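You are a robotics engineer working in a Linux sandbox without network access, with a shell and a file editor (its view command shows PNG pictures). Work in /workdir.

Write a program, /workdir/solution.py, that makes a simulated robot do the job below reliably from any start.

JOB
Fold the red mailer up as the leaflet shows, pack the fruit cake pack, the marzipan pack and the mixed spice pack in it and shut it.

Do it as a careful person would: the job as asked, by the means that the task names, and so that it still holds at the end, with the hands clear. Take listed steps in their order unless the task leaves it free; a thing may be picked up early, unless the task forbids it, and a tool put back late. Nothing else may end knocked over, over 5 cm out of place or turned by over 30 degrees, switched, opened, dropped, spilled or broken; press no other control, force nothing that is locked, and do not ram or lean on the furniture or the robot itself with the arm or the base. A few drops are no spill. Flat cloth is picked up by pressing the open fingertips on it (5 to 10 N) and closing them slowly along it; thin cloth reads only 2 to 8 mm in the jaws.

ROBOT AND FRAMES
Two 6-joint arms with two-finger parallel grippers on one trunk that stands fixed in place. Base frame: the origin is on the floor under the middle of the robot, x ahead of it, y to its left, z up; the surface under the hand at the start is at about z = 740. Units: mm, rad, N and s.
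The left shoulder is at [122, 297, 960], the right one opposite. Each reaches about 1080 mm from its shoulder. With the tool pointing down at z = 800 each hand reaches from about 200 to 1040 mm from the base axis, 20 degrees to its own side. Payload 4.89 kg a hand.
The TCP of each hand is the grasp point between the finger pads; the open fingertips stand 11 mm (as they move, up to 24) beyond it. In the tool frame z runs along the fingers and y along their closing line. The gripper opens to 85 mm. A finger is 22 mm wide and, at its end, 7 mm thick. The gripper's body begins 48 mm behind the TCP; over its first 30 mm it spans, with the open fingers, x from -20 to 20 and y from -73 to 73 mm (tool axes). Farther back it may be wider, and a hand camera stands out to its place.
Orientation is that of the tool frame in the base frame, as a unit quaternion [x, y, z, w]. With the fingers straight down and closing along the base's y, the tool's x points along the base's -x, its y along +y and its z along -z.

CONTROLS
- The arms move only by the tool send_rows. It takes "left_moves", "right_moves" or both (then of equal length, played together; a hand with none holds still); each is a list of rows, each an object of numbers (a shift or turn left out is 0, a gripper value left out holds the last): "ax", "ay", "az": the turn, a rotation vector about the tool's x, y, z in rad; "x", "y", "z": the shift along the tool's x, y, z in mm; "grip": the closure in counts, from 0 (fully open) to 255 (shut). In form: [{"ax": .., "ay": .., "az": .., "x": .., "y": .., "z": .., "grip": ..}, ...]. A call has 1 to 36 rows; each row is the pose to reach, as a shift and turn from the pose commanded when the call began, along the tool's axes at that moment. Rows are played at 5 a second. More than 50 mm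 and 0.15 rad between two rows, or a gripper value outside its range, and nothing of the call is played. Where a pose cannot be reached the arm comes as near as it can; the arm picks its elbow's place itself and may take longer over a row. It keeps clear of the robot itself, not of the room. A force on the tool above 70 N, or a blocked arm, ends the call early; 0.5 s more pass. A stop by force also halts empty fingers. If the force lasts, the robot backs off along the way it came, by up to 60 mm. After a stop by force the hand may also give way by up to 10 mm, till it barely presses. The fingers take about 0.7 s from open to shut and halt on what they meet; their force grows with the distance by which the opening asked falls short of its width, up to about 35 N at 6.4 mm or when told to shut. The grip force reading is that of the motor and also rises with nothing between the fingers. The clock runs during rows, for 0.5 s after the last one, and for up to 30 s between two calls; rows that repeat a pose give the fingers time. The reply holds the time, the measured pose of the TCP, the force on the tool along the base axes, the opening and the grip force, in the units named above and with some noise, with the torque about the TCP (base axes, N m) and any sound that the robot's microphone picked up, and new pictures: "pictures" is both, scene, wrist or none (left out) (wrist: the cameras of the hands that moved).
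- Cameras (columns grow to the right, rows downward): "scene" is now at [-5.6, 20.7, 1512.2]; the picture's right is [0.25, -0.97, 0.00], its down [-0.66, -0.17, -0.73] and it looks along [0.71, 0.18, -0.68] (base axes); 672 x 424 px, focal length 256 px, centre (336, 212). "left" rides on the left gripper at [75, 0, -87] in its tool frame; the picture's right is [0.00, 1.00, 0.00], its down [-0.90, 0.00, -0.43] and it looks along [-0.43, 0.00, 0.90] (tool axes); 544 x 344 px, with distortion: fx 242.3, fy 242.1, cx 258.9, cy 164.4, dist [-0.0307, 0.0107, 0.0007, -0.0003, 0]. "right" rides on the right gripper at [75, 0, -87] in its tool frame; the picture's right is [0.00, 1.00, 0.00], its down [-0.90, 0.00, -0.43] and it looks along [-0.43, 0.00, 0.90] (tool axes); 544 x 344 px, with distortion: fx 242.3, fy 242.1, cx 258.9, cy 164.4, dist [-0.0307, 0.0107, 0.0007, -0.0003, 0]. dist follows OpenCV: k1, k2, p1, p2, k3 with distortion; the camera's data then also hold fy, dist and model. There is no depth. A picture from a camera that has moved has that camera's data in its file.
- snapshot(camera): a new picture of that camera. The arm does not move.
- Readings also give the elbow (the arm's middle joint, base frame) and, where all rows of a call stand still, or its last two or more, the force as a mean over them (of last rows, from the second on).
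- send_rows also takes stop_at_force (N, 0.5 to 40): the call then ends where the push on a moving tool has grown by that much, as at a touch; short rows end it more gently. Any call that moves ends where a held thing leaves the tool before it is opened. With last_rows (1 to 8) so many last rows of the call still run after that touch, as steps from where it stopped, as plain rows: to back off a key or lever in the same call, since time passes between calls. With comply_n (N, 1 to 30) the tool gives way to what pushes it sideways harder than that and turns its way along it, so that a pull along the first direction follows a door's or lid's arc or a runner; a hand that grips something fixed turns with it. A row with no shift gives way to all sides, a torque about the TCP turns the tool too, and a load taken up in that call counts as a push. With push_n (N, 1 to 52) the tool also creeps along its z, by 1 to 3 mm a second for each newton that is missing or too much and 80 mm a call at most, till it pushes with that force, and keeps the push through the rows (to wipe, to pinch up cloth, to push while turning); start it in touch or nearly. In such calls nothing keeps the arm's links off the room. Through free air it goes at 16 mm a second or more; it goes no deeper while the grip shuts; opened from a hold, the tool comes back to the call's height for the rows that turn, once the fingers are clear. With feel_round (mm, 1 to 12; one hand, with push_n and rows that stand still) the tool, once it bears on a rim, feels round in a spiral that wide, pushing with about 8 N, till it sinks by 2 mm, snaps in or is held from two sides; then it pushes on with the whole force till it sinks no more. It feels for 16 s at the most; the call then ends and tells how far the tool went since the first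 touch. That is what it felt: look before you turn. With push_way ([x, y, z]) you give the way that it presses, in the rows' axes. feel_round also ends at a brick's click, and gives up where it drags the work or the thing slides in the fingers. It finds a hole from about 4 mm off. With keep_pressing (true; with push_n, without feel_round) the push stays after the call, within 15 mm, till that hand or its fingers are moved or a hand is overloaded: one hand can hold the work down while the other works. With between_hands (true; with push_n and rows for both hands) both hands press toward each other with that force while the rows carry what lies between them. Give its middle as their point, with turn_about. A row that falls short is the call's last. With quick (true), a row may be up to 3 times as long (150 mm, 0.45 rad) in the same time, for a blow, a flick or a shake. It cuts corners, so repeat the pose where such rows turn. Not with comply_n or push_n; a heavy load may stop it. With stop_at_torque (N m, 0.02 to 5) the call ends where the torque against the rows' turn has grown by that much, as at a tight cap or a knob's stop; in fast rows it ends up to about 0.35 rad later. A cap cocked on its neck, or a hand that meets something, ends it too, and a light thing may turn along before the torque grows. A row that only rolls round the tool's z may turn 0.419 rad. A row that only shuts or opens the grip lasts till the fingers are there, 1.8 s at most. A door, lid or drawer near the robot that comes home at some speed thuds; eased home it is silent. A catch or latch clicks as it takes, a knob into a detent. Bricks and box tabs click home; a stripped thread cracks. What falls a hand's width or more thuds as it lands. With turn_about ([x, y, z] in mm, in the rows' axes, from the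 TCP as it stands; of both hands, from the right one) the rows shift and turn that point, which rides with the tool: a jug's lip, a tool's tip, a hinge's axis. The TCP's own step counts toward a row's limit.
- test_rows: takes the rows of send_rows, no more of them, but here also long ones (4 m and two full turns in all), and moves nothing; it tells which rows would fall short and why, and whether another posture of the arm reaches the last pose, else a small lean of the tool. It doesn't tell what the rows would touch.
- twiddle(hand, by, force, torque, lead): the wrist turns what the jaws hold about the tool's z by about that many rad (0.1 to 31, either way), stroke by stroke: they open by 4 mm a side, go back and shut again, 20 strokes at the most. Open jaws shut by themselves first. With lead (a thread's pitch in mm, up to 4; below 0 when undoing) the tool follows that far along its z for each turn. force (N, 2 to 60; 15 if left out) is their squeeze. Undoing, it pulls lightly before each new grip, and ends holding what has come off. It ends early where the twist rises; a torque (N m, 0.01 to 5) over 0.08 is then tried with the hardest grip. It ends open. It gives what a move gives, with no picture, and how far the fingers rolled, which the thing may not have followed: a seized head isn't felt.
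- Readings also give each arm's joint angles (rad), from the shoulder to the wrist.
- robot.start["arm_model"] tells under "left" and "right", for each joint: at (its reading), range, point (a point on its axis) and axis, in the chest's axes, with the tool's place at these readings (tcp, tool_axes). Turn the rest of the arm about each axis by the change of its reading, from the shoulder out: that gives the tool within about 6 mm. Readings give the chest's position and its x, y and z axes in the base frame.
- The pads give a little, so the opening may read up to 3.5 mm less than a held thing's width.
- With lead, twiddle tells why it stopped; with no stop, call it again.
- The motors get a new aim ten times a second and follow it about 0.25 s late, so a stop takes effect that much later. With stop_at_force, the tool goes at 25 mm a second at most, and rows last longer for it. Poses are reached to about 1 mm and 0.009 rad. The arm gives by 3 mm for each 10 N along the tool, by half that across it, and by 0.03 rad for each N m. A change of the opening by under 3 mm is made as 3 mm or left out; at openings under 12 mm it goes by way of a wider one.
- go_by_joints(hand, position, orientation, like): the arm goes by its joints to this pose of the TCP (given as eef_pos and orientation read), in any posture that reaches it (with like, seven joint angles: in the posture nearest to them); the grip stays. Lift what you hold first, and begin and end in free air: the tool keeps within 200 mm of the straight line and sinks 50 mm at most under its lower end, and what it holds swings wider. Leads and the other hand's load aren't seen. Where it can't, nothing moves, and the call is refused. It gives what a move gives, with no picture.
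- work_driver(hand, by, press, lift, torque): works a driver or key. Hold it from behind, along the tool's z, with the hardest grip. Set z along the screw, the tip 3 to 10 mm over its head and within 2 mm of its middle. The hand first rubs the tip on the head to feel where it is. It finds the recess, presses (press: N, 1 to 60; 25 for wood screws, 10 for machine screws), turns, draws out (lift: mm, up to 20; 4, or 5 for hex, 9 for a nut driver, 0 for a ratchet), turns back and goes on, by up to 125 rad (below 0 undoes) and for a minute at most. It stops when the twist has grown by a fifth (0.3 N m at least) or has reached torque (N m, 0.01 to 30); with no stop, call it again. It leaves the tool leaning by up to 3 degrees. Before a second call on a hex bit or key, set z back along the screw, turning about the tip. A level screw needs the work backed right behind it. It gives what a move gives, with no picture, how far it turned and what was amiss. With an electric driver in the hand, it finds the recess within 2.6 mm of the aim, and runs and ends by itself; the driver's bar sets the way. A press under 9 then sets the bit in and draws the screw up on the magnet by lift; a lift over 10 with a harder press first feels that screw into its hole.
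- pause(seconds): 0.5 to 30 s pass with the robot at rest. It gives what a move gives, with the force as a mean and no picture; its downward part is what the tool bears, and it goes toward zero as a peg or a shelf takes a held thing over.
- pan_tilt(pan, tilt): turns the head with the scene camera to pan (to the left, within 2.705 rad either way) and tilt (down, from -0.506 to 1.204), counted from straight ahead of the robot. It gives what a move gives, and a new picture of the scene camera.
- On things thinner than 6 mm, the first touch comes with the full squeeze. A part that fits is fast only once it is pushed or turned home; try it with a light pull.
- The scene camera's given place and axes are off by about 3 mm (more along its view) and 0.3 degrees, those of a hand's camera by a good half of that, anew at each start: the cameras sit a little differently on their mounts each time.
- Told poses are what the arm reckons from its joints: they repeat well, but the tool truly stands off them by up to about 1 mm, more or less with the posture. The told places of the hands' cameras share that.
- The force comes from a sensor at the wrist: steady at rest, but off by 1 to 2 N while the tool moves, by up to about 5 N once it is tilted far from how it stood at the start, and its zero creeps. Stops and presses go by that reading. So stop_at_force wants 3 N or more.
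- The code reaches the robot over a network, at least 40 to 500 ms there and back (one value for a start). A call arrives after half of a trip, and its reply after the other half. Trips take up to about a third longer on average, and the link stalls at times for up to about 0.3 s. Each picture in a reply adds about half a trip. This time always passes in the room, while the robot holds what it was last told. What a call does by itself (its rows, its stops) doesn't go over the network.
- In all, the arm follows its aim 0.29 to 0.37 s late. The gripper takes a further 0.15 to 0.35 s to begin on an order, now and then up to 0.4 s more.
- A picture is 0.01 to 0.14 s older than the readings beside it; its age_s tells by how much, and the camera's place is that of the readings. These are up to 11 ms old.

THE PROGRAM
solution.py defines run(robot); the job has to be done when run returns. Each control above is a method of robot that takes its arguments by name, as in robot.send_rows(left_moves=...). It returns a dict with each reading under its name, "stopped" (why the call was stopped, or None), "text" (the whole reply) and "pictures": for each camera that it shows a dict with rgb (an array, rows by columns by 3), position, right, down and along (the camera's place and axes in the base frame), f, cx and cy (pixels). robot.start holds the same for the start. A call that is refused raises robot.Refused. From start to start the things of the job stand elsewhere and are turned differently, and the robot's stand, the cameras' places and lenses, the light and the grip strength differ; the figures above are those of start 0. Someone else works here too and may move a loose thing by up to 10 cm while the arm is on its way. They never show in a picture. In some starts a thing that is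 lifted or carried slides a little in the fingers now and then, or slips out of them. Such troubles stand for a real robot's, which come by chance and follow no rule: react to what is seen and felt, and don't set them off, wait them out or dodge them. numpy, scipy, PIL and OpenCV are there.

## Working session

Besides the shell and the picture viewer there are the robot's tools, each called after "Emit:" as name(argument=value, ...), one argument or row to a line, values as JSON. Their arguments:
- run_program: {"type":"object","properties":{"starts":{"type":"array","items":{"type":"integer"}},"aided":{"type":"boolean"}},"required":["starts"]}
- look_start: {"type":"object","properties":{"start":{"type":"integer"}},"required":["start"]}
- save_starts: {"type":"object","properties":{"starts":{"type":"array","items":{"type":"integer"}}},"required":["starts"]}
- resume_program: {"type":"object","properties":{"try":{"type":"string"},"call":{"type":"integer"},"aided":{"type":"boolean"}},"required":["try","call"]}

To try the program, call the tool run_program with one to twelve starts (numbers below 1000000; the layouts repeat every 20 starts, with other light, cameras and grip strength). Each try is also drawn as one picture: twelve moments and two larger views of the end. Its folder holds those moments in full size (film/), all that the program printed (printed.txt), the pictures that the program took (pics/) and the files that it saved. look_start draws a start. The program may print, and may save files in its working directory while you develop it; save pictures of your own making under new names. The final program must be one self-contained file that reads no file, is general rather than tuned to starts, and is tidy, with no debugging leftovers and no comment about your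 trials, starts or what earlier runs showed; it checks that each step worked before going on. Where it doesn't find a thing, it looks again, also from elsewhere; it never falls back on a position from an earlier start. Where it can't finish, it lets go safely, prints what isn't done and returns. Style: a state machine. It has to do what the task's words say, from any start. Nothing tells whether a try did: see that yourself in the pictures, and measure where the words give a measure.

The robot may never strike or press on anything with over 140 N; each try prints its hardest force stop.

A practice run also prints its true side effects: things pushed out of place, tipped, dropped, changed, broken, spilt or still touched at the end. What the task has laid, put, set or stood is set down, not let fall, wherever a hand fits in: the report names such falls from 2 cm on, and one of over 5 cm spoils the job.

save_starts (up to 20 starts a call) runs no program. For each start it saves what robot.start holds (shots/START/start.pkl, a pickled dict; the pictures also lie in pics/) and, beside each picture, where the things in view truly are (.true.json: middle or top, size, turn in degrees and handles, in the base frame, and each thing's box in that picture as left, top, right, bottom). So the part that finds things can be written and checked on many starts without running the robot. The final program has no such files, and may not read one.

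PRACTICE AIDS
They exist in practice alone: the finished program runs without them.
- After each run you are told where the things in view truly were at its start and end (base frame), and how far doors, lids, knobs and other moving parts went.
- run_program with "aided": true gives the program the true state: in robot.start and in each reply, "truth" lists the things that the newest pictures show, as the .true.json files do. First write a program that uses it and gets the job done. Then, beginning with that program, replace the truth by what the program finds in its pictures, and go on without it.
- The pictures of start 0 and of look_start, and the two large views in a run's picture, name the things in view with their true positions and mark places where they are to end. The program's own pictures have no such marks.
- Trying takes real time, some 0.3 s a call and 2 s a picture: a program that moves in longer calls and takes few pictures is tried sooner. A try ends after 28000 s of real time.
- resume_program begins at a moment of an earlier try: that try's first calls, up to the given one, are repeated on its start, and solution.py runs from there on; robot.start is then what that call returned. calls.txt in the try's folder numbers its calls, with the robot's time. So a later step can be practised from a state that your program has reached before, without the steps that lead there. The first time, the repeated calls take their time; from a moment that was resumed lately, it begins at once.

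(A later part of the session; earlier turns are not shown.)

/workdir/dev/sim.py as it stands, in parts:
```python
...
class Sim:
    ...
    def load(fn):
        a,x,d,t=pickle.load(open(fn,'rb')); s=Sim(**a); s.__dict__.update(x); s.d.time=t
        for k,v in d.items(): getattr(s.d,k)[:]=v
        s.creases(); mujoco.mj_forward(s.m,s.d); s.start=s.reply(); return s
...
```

```bash
cd /workdir; cat src/g_lid.py src/h_job.py
```

```text
# Place of the fingertips along the lid and before it, their opening, and how far the lid gives.
SQUEEZE_PATH = ((122, 26, 56, 0), (100, 26, 56, 1), (88, 28, 56, 2), (74, 30, 54, 2), (63, 29, 40, 4), (52, 18.5, 21, 5))


class Closer(Folder):
    """The moves that fold the lid's flaps and shut the mailer."""

    def steady(self, hand):
        """Presses on the top of a side wall, clear of the lid's way."""
        rig, box, side = self.rig, self.box, side_of(hand)
        out = box.way(side, 0)
        axes = tool(out, out, 25)
        pose = Pose(box.at(side * HALF_LENGTH, -8, WALL_HEIGHT + CARD) + axes[:, 0] * 3, axes, SHUT)
        rig.reach(hand, *rig.route(hand, pose.backed(60), 170), pose.backed(6))
        self.bear_down(hand, pose, 38, unit(-UP - out * 0.25))

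    def hold_floor(self, hand):
        """Presses on the floor of the tray, leaning out over the side wall."""
        rig, box, side = self.rig, self.box, side_of(hand)
        pose = Pose(box.at(-side * 8, -12, CARD + 3), tool(box.way(0, -1), box.way(side, 0), 22), SHUT)
        rig.reach(hand, *rig.route(hand, pose.backed(90), 190), pose.backed(15), pose.moved(UP * 4))
        self.bear_down(hand, pose, 32)

    def fork(self, hand, wide, path):
        """Slips the fingers over a flap, and takes it through the poses with a little play."""
        rig = self.rig
        rig.reach(hand, *rig.route(hand, wide.backed(55), wide.tip[2] + 70 - TABLE))
        rig.move(hand, wide, step=25)
        rig.move(hand, wide.towards(path[0], 0.5).gripping(counts(28)), *[path[0].gripping(counts(14))] * 2, path[0],
                 dwell=3, step=15, loose=True)
        rig.move(hand, *path[1:], step=20, swing=0.11, loose=True)
        rig.wait(3.0)
        back = len(path) // 2
        rig.move(hand, *path[-2:back - 1:-1], loose=True)
        wide = path[back].gripping(counts(36))
        rig.reach(hand, wide, wide, wide, wide.backed(55), loose=True)

    def swing_wing(self, hand):
        """Swings a wing of the lid to just past square."""
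        box, side, wing = self.box, side_of(hand), f"{hand} lid wing"
        path = []
        for angle in np.linspace(0, 110, 9):
            stage = box.folded({"back wall": 90, "lid": -10, wing: angle})
            across, along = stage.frame(wing)[0].T[:2]
            fingers, camera = (side * across * np.cos(a) + along * np.sin(a) for a in np.radians((215, -55)))
            path.append(Pose(stage.point(wing, side * 103, 184), aiming(fingers, camera), counts(6)))
        self.fork(hand, Pose(box.point(wing, side * 103, 188), path[0].axes, counts(55)), path)

    def squeeze_wing(self, hand):
        """Squeezes a wing against the lid, so that it springs back nearly to square."""
        rig, box, side = self.rig, self.box, side_of(hand)
        path = []
        for u, front, opening, give in SQUEEZE_PATH:
            stage = box.folded({"lid": box.folds["lid"] + give})
            along, ahead = box.folded({"back wall": 90, "lid": -12}).frame("lid")[0].T[1:]
            fingers = turn(ahead, side * 25) @ box.way(-side, 0)
            tip = stage.point("lid", side * u, 178) + ahead * (front - opening / 2) + fingers * draw_back(opening)
            path.append(Pose(tip, aiming(fingers, -along), counts(opening)))
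        rig.reach(hand, *rig.route(hand, path[0].backed(20), 0), path[0])
        rig.move(hand, *path[1:], step=9, loose=True)
        rig.wait(4.0)
        wide = path[-1].gripping(counts(66))
        rig.reach(hand, wide, wide, wide.backed(90), step=25, loose=True)

    def fold_tuck(self, hand):
        """Swings the tuck flap forwards, pushing the lid back meanwhile."""
        box, side = self.box, side_of(hand)
        rest, path = box.folds["lid"] + box.folds["back wall"] - 90, []
        for pitch in np.linspace(0, 84, 9):
            lid = rest + (-32 - rest) * pitch / 84
            stage = box.folded({"back wall": 90, "lid": lid, "tuck flap": pitch - lid})
            axes = turn(box.way(1, 0), pitch) @ tool(box.way(side, 0))
            path.append(Pose(stage.point("tuck flap", side * 46, 250), axes, counts(6)))
        self.fork(hand, Pose(box.point("tuck flap", side * 46, 257), path[0].axes, counts(60)), path)

    def astride(self, hand, rear, front):
        """Pose with the fingertips at two points, one before the other."""
        y = unit(front - rear)
        x = self.box.way(side_of(hand), 0)
        z = np.cross(x, y)
        z *= -np.sign(z[2])
        opening = np.linalg.norm(front - rear)
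        return Pose((rear + front) / 2 + z * draw_back(opening), np.column_stack([x, np.cross(z, x), z]), counts(opening))

    def close_lid(self, hand):
        """Brings the lid down with one finger while the other steers the tuck flap in behind the front wall."""
        rig, box, u = self.rig, self.box, -side_of(hand) * 18
        rest, ahead = box.folds["tuck flap"], box.way(0, -1)

        def outside(lid, name, v, gap=0.0, tuck=0.0):
            stage = box.folded({"lid": lid, "tuck flap": tuck})
            return stage.point(name, u, v) - stage.frame(name)[0][:, 2] * (CARD / 2 + gap)

        def wide(lid, rise):
            rear = outside(lid, "lid", 215)
            return self.astride(hand, rear, rear + arc(80, ahead, rise))

        clear = min(box.folds["lid"] - 12, 30)
        path = [wide(clear, max(14, clear))] + [wide(lid, rise) for lid, rise in ((8, 10), (20, 22), (30, 30)) if lid > clear]
        for lid, tuck, v, gap in ((40, rest, 265, 12), (47, rest + 4, 265, 1), (50, 80, 265, 0), (52, 97, 265, 0),
                                  (55, 114, 263, 0), (62, 114, 259, 0), (67, 113, 254, 0), (73, 107, 250, 0)):
            path.append(self.astride(hand, outside(lid, "lid", 210, 1), outside(lid, "tuck flap", v, gap, tuck)))
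        rig.reach(hand, *rig.route(hand, path[0].moved(UP * 60), 260))
        rig.move(hand, *path, step=12, swing=0.1, loose=True)
        rear = [outside(lid, "lid", 212) for lid in (75, 78, 84, 90)]
        rig.move(hand, *[self.astride(hand, point, point + arc(opening, ahead, rise))
                         for point, opening, rise in zip(rear, (44, 50, 50, 50), (-20, -5, 0, 0))], step=5, loose=True)
        rig.wait(3.0)
        rig.reach(hand, rig.aim[hand].moved(UP * 50), loose=True)

    def press_lid(self, hand):
        """Presses the lid home. Tells whether it went down level with the walls."""
        rig, box = self.rig, self.box
        pose = Pose(box.at(0, -38, WALL_HEIGHT + 10), tool(box.way(side_of(hand), 0)), SHUT)
        rig.reach(hand, *rig.route(hand, pose.moved(UP * 70), 0), dwell=2)
        rig.move(hand, pose, step=8)
        rig.push(hand, -UP, 16, dwell=20)
        height = rig.measured(hand).tip[2] - TABLE
        rig.reach(hand, pose.moved(UP * 90))
        return height < WALL_HEIGHT + 7


def work_spot(table, arms):
    """The place on the table at which both arms have the most room round the mailer."""
    right, left = (distance_to(arms[hand].foot) for hand in ("right", "left"))
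    margin = np.min([table.inside - 95, (865 - right) / 2, (left - 570) / 2, (735 - left) / 2,
                     (table.clear - 310) / 2], axis=0)
    score = np.minimum(margin, 12) - distance_to(vec(690, 160)) / 20
    return vec(*PLAN[np.unravel_index(score.argmax(), score.shape)], TABLE)


def carry_stages(box, centre, yaw, table):
    """Places that lead the mailer to a new one: the short or the long way round, whichever keeps off the leaflet."""
    short = wrap(yaw - box.yaw)
    share = np.linspace(0.0, 1.0, 13)
    early, late = np.minimum(2 * share, 1), np.maximum(2 * share - 1, 0)
    options = []
    for turning in (short, short - 360 * np.sign(short)):
        for delay, (moves, turns) in enumerate(((share, share), (early, late), (late, early))):
            stages = [box.placed(box.centre + (centre - box.centre) * moved, box.yaw + turning * turned)
                      for moved, turned in zip(moves, turns)]
            gaps = np.array([lookup(table.clear, np.vstack(stage.corners())).min() for stage in stages])
            options.append((np.maximum(50 - gaps, 0).sum() + abs(turning) / 4 + 5 * delay, stages))
    return min(options, key=lambda option: option[0])[1]


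class Job(Closer, Packer):
    """The state machine. Each state does one step, checks it, and names the state that follows."""

    # For each state: how often it may be entered, and what is left undone if the job ends there.
    STATES = {
        "survey": (3, "finding the mailer and the packs"),
        "clear_table": (22, "making room round the mailer"),
        "fetch": (9, "drawing the mailer within reach"),
        "front_wall": (14, "folding the front wall"),
        "move_to_spot": (6, "moving the mailer to the work spot"),
        "back_wall": (6, "folding the back wall"),
        "turn_to_front": (5, "turning the mailer to the front"),
        "ears": (7, "folding the ears"),
        "outer_walls": (8, "raising the outer walls"),
        "inner_walls": (6, "locking the inner walls"),
        "lid_flaps": (9, "folding the lid's wings and tuck flap"),
        "pack": (14, "packing"),
        "shut": (4, "shutting the lid"),
    }

    def __init__(self, robot):
        super().__init__(robot)
        self.locked, self.packed = [], []

    def run(self):
        state, visits, shaken = "survey", Counter(), False
        while state != "done":
            visits[state] += 1
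            try:
                if visits[state] > self.STATES[state][0]:
                    raise Trouble("it did not work in several attempts")
                if shaken:
                    self.recover()
                state, shaken = getattr(self, state)(), False
            except (Setback, self.rig.robot.Refused) as setback:
                print(f"Setback in {self.STATES[state][1]}: {setback}")
                shaken = True
            except Trouble as trouble:
                self.give_up(state, trouble)
                return
        print("The mailer is folded, packed and shut.")

    def withdraw(self):
        """Sets down what is held, and lifts both hands off the work."""
        rig = self.rig
        if self.still_held():
            pack, grasp = self.held
            rig.move(grasp.hand, rig.aim[grasp.hand].moved(UP * max(0.0, TABLE + 95 - rig.aim[grasp.hand].tip[2])))
            self.put(pack)
        for hand in HANDS:
            if rig.measured(hand).tip[2] < TABLE + 190:
                self.release(hand, 60 if rig.width(hand) > 0.8 else 0)

    def recover(self):
        self.withdraw()
        if self.box:
            self.spot_packs(self.observe())

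    def give_up(self, state, trouble):
        steps = [step for _, step in self.STATES.values()][list(self.STATES).index(state):]
        print(f"Stopped because {trouble}. Not done: {', '.join(steps)}.")
        try:
            self.withdraw()
            for hand in HANDS:
                self.make_way(hand)
        except (Setback, self.rig.robot.Refused) as setback:
            print(f"The hands could not be drawn back all the way: {setback}")

    def spot_packs(self, views):
        """Notes where the views show loose packs to have been moved to."""
        for name, before in list(self.packs.items()):
            if name not in self.packed and self.spot_pack(name, views, before.foot):
                if np.linalg.norm(self.packs[name].foot - before.foot) < 20:
                    self.packs[name] = before

    def at_spot(self, yaw):
        return np.linalg.norm(self.box.centre - self.spot) < 25 and abs(wrap(self.box.yaw - yaw)) < 8

    def within_reach(self, least):
        """The nearest place, at least that far off, at which the hands get at the front wall."""
        box, towards = self.box, bearing(self.spot - self.box.centre)
        for length in range(least, 320, 20):
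            for swing in (0, -20, 20, -40, 40, -60, 60) if length else (0,):
                place = box.placed(box.centre + heading(towards + swing) * length, box.yaw)
                steady = lookup(self.table.inside, [place.centre, place.at(0, 52)]).min() > 70
                if (steady or not length) and self.front_wall_plan(place):
                    return place
        raise Trouble("there is no place at which both hands reach the front wall")

    def elbow_room(self):
        """For each cell of the plan, how far it is from where the mailer and the hands will pass."""
        start = self.within_reach(0) if self.box.folds["front wall"] < 68 else self.box
        stages = [self.box, *carry_stages(start, self.spot, LID_TO_RIGHT, self.table)]
        swept = footprint([corners for stage in stages for corners in stage.corners()])
        return np.minimum(room(swept == 0) - 40, distance_to(self.spot) - 262)

    def confirm(self, hand):
        """Makes sure that the mailer was not moved while the other hand went to hold it."""
        before = self.box
        self.observe([hand])
        shift = np.linalg.norm(self.box.centre - before.centre) + 2 * abs(wrap(self.box.yaw - before.yaw))
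        if shift > 14:
            raise Setback("the mailer has been moved")
        if shift < 5:
            self.box = before

    def survey(self):
        views = self.views(self.rig.robot.start)
        box, support = find_blank(views)
        for pan in (0.5, 0.0, -0.4):
            if support > 0.8:
                break
            for hand in HANDS:
                self.make_way(hand)
            views += self.views(self.rig.robot.pan_tilt(pan=pan, tilt=0.75))
            box, support = find_blank(views)
        if support <= 0.8:
            raise Trouble("the flat mailer is nowhere to be seen")
        self.table, self.box = Table(views), box
        self.spot = work_spot(self.table, self.rig.arm)
        views += self.observe()
        for name in PACK_SIZES:
            if not self.spot_pack(name, views):
                self.search(name)
        return "clear_table"

    def clear_table(self):
        """Parks the packs that lie in the way or out of easy reach."""
        gap = self.elbow_room()
        for name, pack in self.packs.items():
            if lookup(gap, pack.sheets()[0][0]).min() < 0 or not any(self.grasps(pack, for_packing=True)):
                self.park(name, np.min([gap - 8, self.table.inside - 12, self.table.clear - 30], axis=0))
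                self.spot_packs(self.observe())
                return "clear_table"
        return "front_wall" if self.box.folds["front wall"] < 68 and self.box.folds["back wall"] < 20 else "move_to_spot"

    def fetch(self):
        shift = self.within_reach(20).centre - self.box.centre
        self.make_way("right")
        self.drag(unit(shift) * min(np.linalg.norm(shift) + 12, 70))
        self.spot_packs(self.observe())
        return "clear_table"

    def front_wall(self):
        plan = self.front_wall_plan(self.box)
        if plan is None:
            return "fetch"
        hand, axes, holder = plan
        self.hold(other(hand), holder, 35)
        self.confirm(hand)
        self.expected = {"front wall": 85}
        self.fold_front_wall(hand, axes)
        self.let_go(other(hand))
        self.spot_packs(self.observe())
        return "clear_table"

    def move_to_spot(self):
        if self.at_spot(LID_TO_RIGHT):
            return "back_wall"
        self.make_way("right")
        self.carry(carry_stages(self.box, self.spot, LID_TO_RIGHT, self.table))
        self.spot_packs(self.observe())
        return "clear_table"

    def back_wall(self):
        angle = self.box.folds["back wall"]
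        if angle > 62:
            return "turn_to_front"
        if not self.at_spot(LID_TO_RIGHT):
            return "move_to_spot"
        if angle < 24:
            self.expected = {"back wall": 38, "front wall": 77}
            self.crease_back_wall()
        else:
            self.expected = {"back wall": 74, "lid": -27}
            self.fold_back_wall()
        self.observe()
        return "back_wall"

    def turn_to_front(self):
        if self.at_spot(FRONT_FACING):
            return "ears"
        self.make_way("right")
        self.carry(carry_stages(self.box, self.spot, FRONT_FACING, self.table))
        self.observe()
        return "turn_to_front"

    def ears(self):
        for hand in ("right", "left"):
            ends = [end for end in ("back", "front") if self.box.folds[f"{hand} {end} ear"] < 76]
            if ends:
                self.hold_base(other(hand))
                for end in ends:
                    self.expected[f"{hand} {end} ear"] = 92
                    self.fold_ear(hand, end)
                self.let_go(other(hand))
                self.observe()
                return "ears"
        return "outer_walls"

    def outer_walls(self):
        for hand in ("left", "right"):
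            if self.box.folds[f"{hand} outer wall"] < 35:
                self.hold_base(other(hand))
                self.expected = {f"{hand} outer wall": 52, f"{hand} inner wall": 21}
                self.raise_side(hand)
                self.let_go(other(hand))
                self.observe()
                return "outer_walls"
        return "inner_walls"

    def lock(self, hand):
        """Rolls one side in, and notes that its panels stand square if its tabs click."""
        panels = [f"{hand} {name}" for name in ("outer wall", "wall top", "inner wall", "front ear", "back ear")]
        self.expected = dict(zip(panels, (85, 55, 100)))
        if not self.roll_side(hand):
            raise Setback(f"the tabs of the {hand} wall did not click")
        square = dict.fromkeys([*panels, "front wall", "back wall"], 90.0)
        self.box, self.expected = self.box.folded(square), {}
        self.springy = [name for name in self.springy if name not in square]
        self.locked.append(hand)

    def inner_walls(self):
        if len(self.locked) == 2:
            return "lid_flaps"
        if self.locked:
            self.steady("right")
        else:
            self.square_walls("left")
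            self.lock("right")
            self.rig.reach("left", self.rig.aim["left"].moved(UP * 80), loose=True)
            self.observe(["left"])
        self.lock("left")
        for hand in HANDS:
            self.release(hand, 36)
        self.observe()
        return "inner_walls"

    def lid_flaps(self):
        folds = self.box.folds
        hand = next((hand for hand in ("right", "left") if folds[f"{hand} lid wing"] < 78), None)
        if hand:
            self.hold_floor(other(hand))
            self.expected = {f"{hand} lid wing": 88}
            if folds[f"{hand} lid wing"] < 40:
                self.swing_wing(hand)
            self.squeeze_wing(hand)
        elif folds["tuck flap"] < 48:
            hand = "left"
            self.hold_floor(other(hand))
            self.expected = {"tuck flap": 64}
            self.fold_tuck(hand)
        else:
            return "pack"
        self.rig.reach(hand, *self.rig.route(hand, self.lookout(hand), 200))
        self.let_go(other(hand))
        self.spot_packs(self.observe())
        return "lid_flaps"

    def pack(self):
        name = next((name for name in STOWAGE if name not in self.packed), None)
        if name is None:
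            self.observe()
            return "shut"
        if name not in self.packs:
            self.search(name)
        grasp = next(self.grasps(self.packs[name], for_packing=True), None)
        if np.all(np.abs(self.box.local(self.packs[name].foot)) < (HALF_LENGTH, HALF_WIDTH)):
            hand = "right"
            self.make_way("left")
        elif grasp is None:
            self.park(name, np.min([distance_to(self.spot) - 230, self.table.inside - 12, self.table.clear - 30], axis=0))
            return "pack"
        else:
            hand = grasp.hand
            self.stow(name, grasp)
        for _ in range(3):
            views = self.overlook(hand)
            self.measure(views)
            pack = self.inside(name, views)
            if pack is None:
                del self.packs[name]
                raise Setback(f"the {name} is not in the mailer")
            self.packs[name] = pack
            start, goal, _ = STOWAGE[name]
            if np.subtract(goal, start) @ (goal - self.box.local(pack.foot)) <= 4 * np.linalg.norm(np.subtract(goal, start)):
                break
            self.nudge(hand, name)
        self.packed.append(name)
        return "pack"

    def shut(self):
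        if self.box.folds["lid"] < 72:
            self.steady("right")
            self.expected = {"lid": 90, "tuck flap": 90}
            self.close_lid("left")
            self.let_go("right")
        level_with_walls = self.press_lid("left")
        self.rig.wait(5.0)
        self.expected["lid"] = 90
        self.observe()
        return "done" if level_with_walls and self.box.folds["lid"] > 80 else "shut"


def run(robot):
    Job(robot).run()
```

```bash
cd /workdir; cat dev/dbg.py dev/mk.sh dev/loc.py dev/look.py dev/ghost.py dev/g.sh dev/sub.py dev/p.sh; cat dev/aid.py; ls runs | tail -5; ls runs/048*
```

```text
class Dev(Folder,Packer,Closer):
    def __init__(s,robot):
        s.rig=Rig(robot); s.robot=robot; s.box=Mailer((0,0,740),0); s.packs={}; s.see(); np.set_printoptions(precision=1,suppress=True)
    def truth(s): return {t['name']:t for t in s.rig.reply['truth']}
    def see(s):
        T=s.truth()
        if 'red mailer' in T:
            m=T['red mailer']; s.box=s.box.placed(vec(*m['centre'][:2],740),m['yaw'])
        s.box=s.box.folded({k[11:]:t['now'] for k,t in T.items() if 'now' in t and 'mailer' in k})
        for n in PACK_SIZES:
            if n in T: s.packs[n]=Pack(n,vec(*T[n]['centre'])-UP*PACK_SIZES[n][2]/2,T[n]['yaw'])
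    def park(s,name,x,y):
        for k in range(2):
            p=s.packs[name]
            g=min((Grasp(c,0,5) for c in(0,180)),key=lambda g:np.cos(np.radians(p.yaw+g.camera)))
            s.rig.move('left',*s.rig.route('left',g.pose(p).moved(UP*(150-60*k)),900)); s.see()
        p=s.packs[name]; s.take('left',p,g); s.put('left',Pack(name,(x,y,740),180-g.camera),g,35); s.see()
    def note(s,tag):
        if type(s.robot).__name__=='Sim': return s.robot.note(tag)
        r=s.rig.reply; T=s.truth(); m=T.get('red mailer',{})
        an=' '.join(f"{k[11:].replace('left ','L').replace('right ','R').replace(' wall','').replace('wall ','').replace(' ','').replace('ontear','e').replace('ackear','e')}={t['now']:.0f}" for k,t in sorted(T.items()) if abs(t.get('now',0)-s.last.get(k,0))>1.5 and 'now' in t and not s.last.update({k:t['now']}))
        ex=[l[:110] for l in r['text'].split('\n') if not l.startswith(('left_','right_','chest','head','time_s','left joints','right joints','stops so'))]
        pl=f"{[round(x) for x in m.get('centre',[])]} {m.get('yaw')} {m.get('tilt') or ''}"; pl,s.pl=('' if pl==getattr(s,'pl','') else pl),pl
        print(f"[{tag}] {r['time_s']:.0f}",pl,an,'F',s.rig.force('left').round().astype(int),s.rig.force('right').round().astype(int),ex or '')
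    FINE=False; last={}
    def fine(s,hand,path,**kw):
        if not s.FINE: return s.rig.move(hand,*path,**kw)
        for i,p in enumerate(path): s.rig.move(hand,p,**kw); s.note(f'.{i}')
#!/bin/bash
# mk.sh file... : solution.py = sources + dev hooks + the given dev files
cd /workdir; cat src/*.py dev/dbg.py "$@" > solution.py
import sys,time,glob; sys.path.insert(0,'/workdir/dev')
from sim import Sim
for _f in sorted(glob.glob('/workdir/src/*.py'))+['/workdir/dev/dbg.py']: exec(compile(open(_f).read(),_f,'exec'))
exec(open('/workdir/dev/loc.py').read()); import json,os
np.set_printoptions(precision=1,suppress=True,linewidth=200)
def picture(fn):
    d=json.load(open(fn[:-4]+'.json')); d['rgb']=cv2.imread(fn)[...,::-1].copy(); return d
def draw(pic,view,things,crop=None,scale=1.5):
    im=cv2.resize(pic['rgb'][...,::-1],None,fx=scale,fy=scale,interpolation=cv2.INTER_CUBIC)
    for t,col in things:
        sh=t.sheets(); px=view.faces(sh)
        for p in np.split(px,np.cumsum([len(c) for c,_ in sh])[:-1]): cv2.polylines(im,[np.round(((np.clip(p,-3000,3000)+.5)*scale-.5)*16).astype('i4')],True,col,1,cv2.LINE_AA,4)
    if crop:
        c=(view.project(things[0][0].at(0,10,50))*scale).astype(int); im=cv2.copyMakeBorder(im,*[800]*4,0); c=np.clip(c,-400,1400)+800
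        im=im[c[1]-crop[1]//2:c[1]+crop[1]//2,c[0]-crop[0]//2:c[0]+crop[0]//2]
    return im
def sheet(ims,fn,cols=3):
    H=max(i.shape[0] for i in ims); W=max(i.shape[1] for i in ims); ims=[cv2.copyMakeBorder(i,0,H-i.shape[0],0,W-i.shape[1],0) for i in ims]; ims+=[ims[0]*0]*(-len(ims)%cols)
    cv2.imwrite(fn,np.vstack([np.hstack(ims[i:i+cols]) for i in range(0,len(ims),cols)]))
"""Kinematic dry run of the whole job on a saved start: reach, arm-arm, walls."""
import sys,glob,json,pickle,time
for _f in sorted(glob.glob('/workdir/src/*.py')): exec(compile(open(_f).read(),_f,'exec'))
np.set_printoptions(precision=0,suppress=True,linewidth=200)
def caller(k=4):
    f=sys._getframe(2); n=[]
    while f:
        if any(k in f.f_code.co_filename for k in('e_fold','f_pack','g_lid','d_cell','h_job')): n.append(f.f_code.co_name)
        f=f.f_back
    return '/'.join(n[::-1][1:k])
class Ghost:
    class Refused(Exception): pass
    def __init__(s,k):
        s.start=st=pickle.load(open(f'/workdir/shots/{k}/start.pkl','rb')); s.t=0; s.calls=0; s.pics=0; s.worst={}
        r=Rig(s); s.arm=r.arm; s.p=dict(r.aim); s.q={h:s.arm[h].zero.copy() for h in HANDS}; s.w={h:85. for h in HANDS}; s.job=None
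    def low(s,key,v):
        if v<s.worst.get(key,(1e9,))[0]: s.worst[key]=(v,caller())
    def links(s,h):
        p,R,P,X=s.arm[h].forward(s.q[h]); n=X[1]*(1 if (P[1]-P[0])@X[1]>0 else -1)
        L=[(P[1],P[2]+n*138,58),(P[2],P[3],45),(P[3]-n*30,P[4],42),(P[4]-unit(P[5]-P[4])*45,P[5],42),(P[5]-R[:,2]*55,p-R[:,2]*110,42),(p+R@vec(85,0,-100),p+R@vec(60,0,-100),22),(p+R@vec(0,55,-60),p+R@vec(0,-55,-60),18)]
        t=np.linspace(0,1,7)[:,None]
        return np.vstack([a+t*(b-a) for a,b,r in L]),np.repeat([r for a,b,r in L],7)
    def reply(s,text=''):
        r=dict(stopped=None,text=text,pictures={})
        for h in HANDS:
            r[h+'_eef_pos']=s.p[h].tcp; r[h+'_orientation']=Rotation.from_matrix(s.p[h].axes).as_quat(); r[h+'_ft_force']=[0,0,0]; r[h+'_finger_force']=6
            r[h+'_gripper_width']=s.w[h]+(2.4 if 'take' in caller(9) else 0)
        return r
    def pause(s,seconds): s.t+=seconds; return s.reply()
    def send_rows(s,left_moves=None,right_moves=None,pictures=None,push_n=None,push_way=None,**kw):
        mv={h:r for h,r in(('left',left_moves),('right',right_moves)) if r}; p0=dict(s.p); n=len(next(iter(mv.values()))); s.t+=n*.2+.8; s.calls+=1; s.pics+=bool(pictures)
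        for i in range(n):
            for h in mv:
                r=mv[h][i]; R=p0[h].axes@Rotation.from_rotvec([r['ax'],r['ay'],r['az']]).as_matrix(); new=Pose(p0[h].tcp+p0[h].axes@[r['x'],r['y'],r['z']]+TIP*R[:,2],R)
                assert np.linalg.norm(new.tcp-s.p[h].tcp)<50 and np.linalg.norm(turn_between(s.p[h].axes,R))<.15,caller()
                s.p[h]=new
                if 'grip' in r: s.w[h]=85*(1-r['grip']/255)
                if i%2 and i<n-1: continue
                q=s.arm[h].solve(new)
                if q is None: s.low(h+' UNREACH',-1); continue
                if abs(q[-1]-s.q[h][-1])>2: s.low(h+' WRAP',-1)
                s.q[h]=q; s.low(h+' elbow',q[2]*100); s.low(h+' j6',(3.054-abs(q[-1]))*100); s.low(h+' foot',np.linalg.norm((new.wrist-s.arm[h].foot)[:2]))
            if i%2 and i<n-1: continue
            (A,a),(B,b)=s.links('left'),s.links('right'); s.low(('tuck ' if 'fold_tuck' in caller() else '')+'arms',(np.linalg.norm(A[:,None]-B[None],axis=-1)-a[:,None]-b[None]).min())
            for h,P,r in(('left',A,a),('right',B,b)):
                s.low(h+' wall',(s.wall[1]-P[:,:2]@s.wall[0]-r).min()); s.low(h+' leaf',(np.linalg.norm(P[:,None]-s.leaf[None],axis=-1).min(1)-r).min())
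        return s.reply('click' if push_n==52 else '')
class GJob(Job):
    def observe(s,hands=HANDS):
        s.look({h:s.lookout(h) for h in hands}); s.box=s.box.folded(s.expected); s.expected={}; return []
    def measure(s,v,anywhere=False): return True
    def spot_pack(s,name,views,near=None):
        if name not in s.packs: t=s.T[name]; s.packs[name]=Pack(name,(*t['centre'][:2],740),t['yaw'])
        return True
    def inside(s,name,views): return s.packs[name]
    def nudge(s,hand,name): super().nudge(hand,name); s.packs[name]=Pack(name,s.box.at(*STOWAGE[name][1],3),s.packs[name].yaw)
    def drag(s,shift): super().drag(shift); s.box=s.box.placed(s.box.centre+shift,s.box.yaw); s.log.append(f'drag{np.linalg.norm(shift):.0f}')
    def press_lid(s,h): super().press_lid(h); return True
    def put(s,place): g=s.held[1]; s.log.append(f'{place.name[:4]}:{g.hand[0]}{g.camera}/{g.tilt}>{place.foot[:2]}'); super().put(place)
    def stow(s,name,g): s.log.append(g.hand[0].upper()); super().stow(name,g)
    def carry(s,st): y=s.box.yaw; super().carry(st); s.log.append(f'turn{s.box.yaw-y:.0f}'); s.stages+=st
def go(k):
    g=Ghost(k); j=GJob(g); j.log=[]; j.stages=[]; j.T={}
    for c in('scene','left','right'):
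        for t in json.load(open(f'/workdir/shots/{k}/pics/000_{c}.true.json'))['things']: j.T[t['name']]=t
    tb=Table(j.views(g.start)); n=vec(1,-1)/2**.5 if k in(0,7,8,11,13,14,15,18) else vec(1,0); m=vec(-n[1],n[0])
    P=PLAN[tb.inside>0]; g.wall=(n,(P@n).max()); L=PLAN[tb.clear==0]; d=(L@n).min(); F=L[L@n<d+35]@m
    g.leaf=np.array([[*(n*(d+.45*z)+m*x),740+z] for z in range(0,311,30) for x in np.linspace(F.min(),F.max(),14)])
    t0=time.time(); j.run()
    print(k,'W',j.spot[:2],' '.join(j.log),f'| {g.t:.0f}s {g.calls} calls {g.pics} looks cpu {time.time()-t0:.0f}')
    lim={'UNREACH':0,'WRAP':0,'elbow':22,'j6':8,'foot':320,'arms':25,'wall':70,'leaf':50}
    print('    ',[f'{a} {v:.0f} {c}' for a,(v,c) in g.worst.items() if v<lim[a.split()[-1]] and a!='tuck arms'],flush=True)
for k in sys.argv[1:]: go(int(k))
cd /workdir; (python3 dev/ghost.py 0 1 2 3 4 5 6 7 8 9 > g1.txt 2>&1 &  python3 dev/ghost.py 10 11 12 13 14 15 16 17 18 19 > g2.txt 2>&1; wait); cat g1.txt g2.txt | grep -v '^The mailer' | sed "s/'arms -5 lid_flaps.fold_tuck.fork',\?//; s/'right wall [456][0-9] lid_flaps.squeeze_wing',\?//" | grep -v '^ *\[ *\]$' | cut -c1-300
def sub(f,*pairs):
    s=open(f).read()
    for a,b in zip(pairs[::2],pairs[1::2]):
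        assert s.count(a)==1,(f,s.count(a),a); s=s.replace(a,b)
    open(f,'w').write(s)
#!/bin/bash
d=$(ls -d /workdir/runs/* | tail -1); echo $d; grep -v '^STOP stopped in' $d/printed.txt | cut -c1-${1:-260}
UP=A(0,0,1); ZT=740.
def down_at(deg): return rot(UP,deg)@DOWN
def wrap(a,p=360.): return (a+p/2)%p-p/2
def angles(r):
    return {k.replace('red mailer ','').replace('left','L').replace('right','R'):v['now'] for k,v in truth(r).items() if 'now' in v}
def mpose(r):
    m=truth(r).get('red mailer')
    return (A(*m['centre']),m['yaw'],m['tilt']) if m else None
def show(b,tag):
    o=f"[{tag}] n={b.n} t={b.last['time_s']}"
    for h in('left','right'):
        p,R=b.meas(h); o+=f" |{h[0]} {p} e={p-b.cmd[h][0]} F={b.force(h)} w={b.last[h+'_gripper_width']}"
    extra=[l for l in b.last['text'].split('\n') if not l.startswith(('left_','right_','chest','head','time_s','left joints allow','right joints allow'))]
    print(o,extra if extra else '')
    if b.last.get('truth'): print('     ',mpose(b.last),angles(b.last))
def carry(b,h,name,dst,dyaw):
    t=truth(b.r.start)[name]; c=t['centre']
    for k in range(2):
        R=down_at(wrap(t['yaw'],180)); b.move(**{h:[(A(c[0],c[1],900-60*k),R,0)]},hold=1)
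        t=truth(b.last).get(name,t); c=t['centre']
    R=down_at(wrap(t['yaw'],180)); R2=down_at(dyaw); z=ZT+27
    b.move(**{h:[(A(c[0],c[1],840),R,0),(A(c[0],c[1],z),R,0)]})
    w=t['size'][1]
    b.move(**{h:[(None,None,255*(85-w+2.5)/85)]},hold=3); show(b,'grip')
    b.move(**{h:[(A(c[0],c[1],900),R),(A(dst[0],dst[1],900),R2),(A(dst[0],dst[1],z+1),R2)]},hold=1); show(b,'set')
    b.move(**{h:[(None,None,0),(None,None,0),(None,None,0),(None,None,0),(A(dst[0],dst[1],900),R2)]})
def brief(b,tag,h):
    p,R=b.meas(h); m=mpose(b.last)
    an={k:v for k,v in angles(b.last).items() if abs(v)>1}
    extra=[l[:150] for l in b.last['text'].split('\n') if not l.startswith(('left_','right_','chest','head','time_s','left joints allow','right joints allow','stopped in'))]
    print(f"[{tag}] n={b.n} {p} e={p-b.cmd[h][0]} F={b.force(h)} w={b.last[h+'_gripper_width']}",m and (m[0].tolist(),m[1],m[2]),an,extra if extra else '')
TIP=23.5
def tip(p,R,g=None): return (A(*p)-R[:,2]*TIP,R,g)
047_start0
047_start19
047_start3
047_start8
048_start9
calls.txt
film
film.png
pics
printed.txt
solution.py
```

```bash
cd /workdir; head -c 1500 runs/048_start9/calls.txt; echo; ls runs/048_start9/pics | head; python3 -c "
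import json
d=json.load(open('shots/9/pics/000_scene.true.json'))
for t in d['things']: print(t)
print([k for k in d])
"; head -30 runs/048_start9/printed.txt | cut -c1-300; nproc; free -g
```

```text
1 2.8 s send_rows
2 6.5 s send_rows
3 8.0 s send_rows
4 9.9 s send_rows
5 10.9 s send_rows
6 13.0 s send_rows
7 16.3 s send_rows
8 17.4 s send_rows
9 19.2 s send_rows
10 20.3 s send_rows
11 23.9 s send_rows
12 25.3 s send_rows
13 27.2 s send_rows
14 28.3 s send_rows
15 30.4 s send_rows
16 33.9 s send_rows
17 35.0 s send_rows
18 36.9 s send_rows
19 37.9 s send_rows
20 42.8 s send_rows
21 48.6 s send_rows
22 50.9 s send_rows
23 52.0 s send_rows
24 57.1 s send_rows
25 60.3 s send_rows
26 61.7 s send_rows
27 62.6 s send_rows
28 65.1 s send_rows
29 67.0 s send_rows
30 68.9 s send_rows
31 70.7 s send_rows
32 71.8 s send_rows
33 75.3 s send_rows
34 79.9 s pause
35 82.0 s send_rows
36 83.0 s send_rows
37 84.3 s send_rows
38 87.7 s send_rows
39 93.3 s send_rows
40 94.5 s send_rows
41 97.0 s send_rows
42 100.3 s send_rows
43 103.6 s send_rows
44 105.8 s send_rows
45 110.5 s send_rows
46 111.8 s send_rows
47 116.5 s send_rows
48 117.8 s send_rows
49 120.2 s send_rows
50 123.0 s send_rows
51 126.3 s send_rows
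52 131.3 s send_rows
53 132.4 s send_rows
54 134.1 s send_rows
55 135.2 s send_rows
56 138.5 s send_rows
57 143.1 s pause
58 144.9 s send_rows
59 146.0 s send_rows
60 147.3 s send_rows
61 148.6 s send_rows
62 150.6 s send_rows
63 153.3 s send_rows
64 157.8 s send_rows
65 158.9 s send_rows
66 160.8 s send_rows
67 168.1 s send_rows
68 172.7 s pause
69 175.6 s send_rows
70 176.8 s send_rows
71 178.2 s send_rows
72 184.7 s send_rows
73 185.8 s send_rows
74 190.9 s send_rows
75 192.2 s s
300_left.json
300_left.png
300_right.json
300_right.png
300_scene.json
300_scene.png
301_left.json
301_left.png
301_right.json
301_right.png
{'name': 'red mailer', 'centre': [774.0, 333.0, 741.0], 'size': [186.0, 118.0, 3.0], 'yaw': 180.0, 'tilt': 0, 'foot_top_z': [740.0, 743.0], 'box': [304, 177, 355, 219]}
{'name': 'fruit cake pack', 'centre': [796.0, 608.0, 755.0], 'size': [96.0, 44.0, 30.0], 'yaw': 11.0, 'tilt': 0, 'foot_top_z': [740.0, 770.0], 'box': [251, 161, 272, 184]}
{'name': 'red mailer inside', 'top': [774.0, 329.0, 743.0], 'size': [142.0, 91.0], 'yaw': 180.0}
{'name': 'marzipan pack', 'centre': [631.0, 66.0, 749.0], 'size': [72.0, 34.0, 18.0], 'yaw': 81.0, 'tilt': 0, 'foot_top_z': [740.0, 758.0], 'box': [384, 237, 412, 257]}
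{'name': 'mixed spice pack', 'centre': [733.0, 4.0, 750.0], 'size': [56.0, 36.0, 20.0], 'yaw': 159.0, 'tilt': 0, 'foot_top_z': [740.0, 760.0], 'box': [415, 218, 435, 238]}
{'name': 'red mailer right front ear', 'centre': [658.0, 420.0, 741.0], 'handles': [[637.0, 416.0, 741.0]], 'moves': 'turns', 'axis': [0.0, 1.0, 0.0], 'pivot': [684.0, 422.0, 741.0], 'now': -0.0, 'shut_open': [90.0, 0.0], 'box': [285, 205, 303, 221]}
{'name': 'red mailer right inner wall', 'centre': [587.0, 333.0, 741.0], 'handles': [[566.0, 333.0, 741.0]], 'moves': 'turns', 'axis': [0.0, 1.0, 0.0], 'pivot': [615.0, 333.0, 741.0], 'now': -0.0, 'shut_open': [90.0, 0.0], 'box': [289, 224, 329, 247]}
{'name': 'red mailer right wall top', 'centre': [619.0, 333.0, 741.0], 'moves': 'turns', 'axis': [0.0, 1.0, 0.0], 'pivot': [622.0, 333.0, 741.0], 'now': -0.0, 'shut_open': [90.0, 0.0], 'box': [296, 223, 329, 233]}
{'name': 'red mailer right lid wing', 'centre': [669.0, 157.0, 741.0], 'handles': [[650.0, 145.0, 741.0]], 'moves': 'turns', 'axis': [0.0, 1.0, 0.0], 'pivot': [691.0, 160.0, 741.0], 'now': 0.0, 'shut_open': [90.0, 0.0], 'box': [356, 222, 389, 241]}
{'name': 'red mailer right outer wall', 'centre': [651.0, 333.0, 741.0], 'moves': 'turns', 'axis': [0.0, 1.0, 0.0], 'pivot': [680.0, 333.0, 741.0], 'now': -0.0, 'shut_open': [90.0, 0.0], 'box': [295, 210, 337, 233]}
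{'name': 'red mailer tuck flap', 'centre': [772.0, 75.0, 741.0], 'handles': [[772.0, 58.0, 741.0]], 'moves': 'turns', 'axis': [-1.0, 0.0, 0.0], 'pivot': [773.0, 101.0, 741.0], 'now': -0.0, 'shut_open': [90.0, 0.0], 'box': [391, 198, 416, 233]}
{'name': 'red mailer lid', 'centre': [773.0, 158.0, 741.0], 'moves': 'turns', 'axis': [-1.0, 0.0, 0.0], 'pivot': [773.0, 216.0, 741.0], 'now': -0.0, 'shut_open': [90.0, 0.0], 'box': [355, 190, 402, 232]}
{'name': 'red mailer right back ear', 'centre': [657.0, 246.0, 741.0], 'handles': [[636.0, 250.0, 741.0]], 'moves': 'turns', 'axis': [0.0, 1.0, 0.0], 'pivot': [683.0, 244.0, 741.0], 'now': 0.0, 'shut_open': [90.0, 0.0], 'box': [333, 219, 354, 234]}
{'name': 'red mailer front wall', 'centre': [774.0, 420.0, 741.0], 'moves': 'turns', 'axis': [1.0, 0.0, 0.0], 'pivot': [774.0, 392.0, 741.0], 'now': 0.0, 'shut_open': [90.0, 0.0], 'box': [288, 174, 324, 210]}
['time_s', 'things']
[a] 657 [693, 167, 741] -71.0  Lbe=90 Linner=87 Llidwing=84 Louter=90 Ltop=92 Rfre=90 Rinner=89 Rlidwing=85 Router=90 Rtop=90 tuckflap=64 F [-1  1  0] [0 2 1] 
left 0.0
right 0.0
mixed spice pack seen (array([ 1.1, -1.8,  0. ]), np.float64(-0.13135363599752736)) yaw -180.0
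True
asked 32.5 got 35.8 7.4
[lifted 66.6 0.0] 670  back=90 front=90 lid=-26 Rbe=90 F [-1  2  0] [0 0 0] 
held at [ 387.5 -180.     0. ]
True
[down] 676 [693, 166, 741] -71.0   F [-1  2  0] [0 1 1] 
[open 42.2] 678   F [-1  2  0] [0 0 1] 
True
[nudged] 681   F [-1  3  0] [0 1 0] 
right 0.0
[x] 688  Lfre=90 F [-1  2  0] [0 3 2] 
   fruit cake pack [-384.4  241.3    0. ] 82
   marzipan pack [ 321.7 -156.2    0. ] 71
   mixed spice pack [ 386.6 -179.6    0. ] 72
marzipan pack seen (array([-0.1, -2.3,  0. ]), np.float64(-1.302637970535983)) yaw 0.0
True
asked 30.5 got 33.9 7.8
[lifted 64.3 0.0] 698   F [-1  3  0] [-1  1  0] 
held at [ 320.4 -156.9    0. ]
False
[down] 706 [695, 167, 741] -71.0   F [-1  3  0] [0 1 0] ['stopped in row 3 (right hand): the force on the tool changed by as much as was asked; the commanded pose now l']
[open 40.3] 708   F [-2  3  0] [0 1 0] 
True
[nudged] 711 [726, 179, 741] -71.0   F [-1  2  0] [-7  0 14] 
right 0.0
[x] 717 [724, 178, 741] -71.0   F [-1  2  0] [-1  4  2] ['right hand out of reach, approached as far as the arm can: row 22 (row 22: joint 6 at its end (1 is at the sho']
2
               total        used        free      shared  buff/cache   available
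Mem:               3           0           3           0           0           3
Swap:              0           0           0
```

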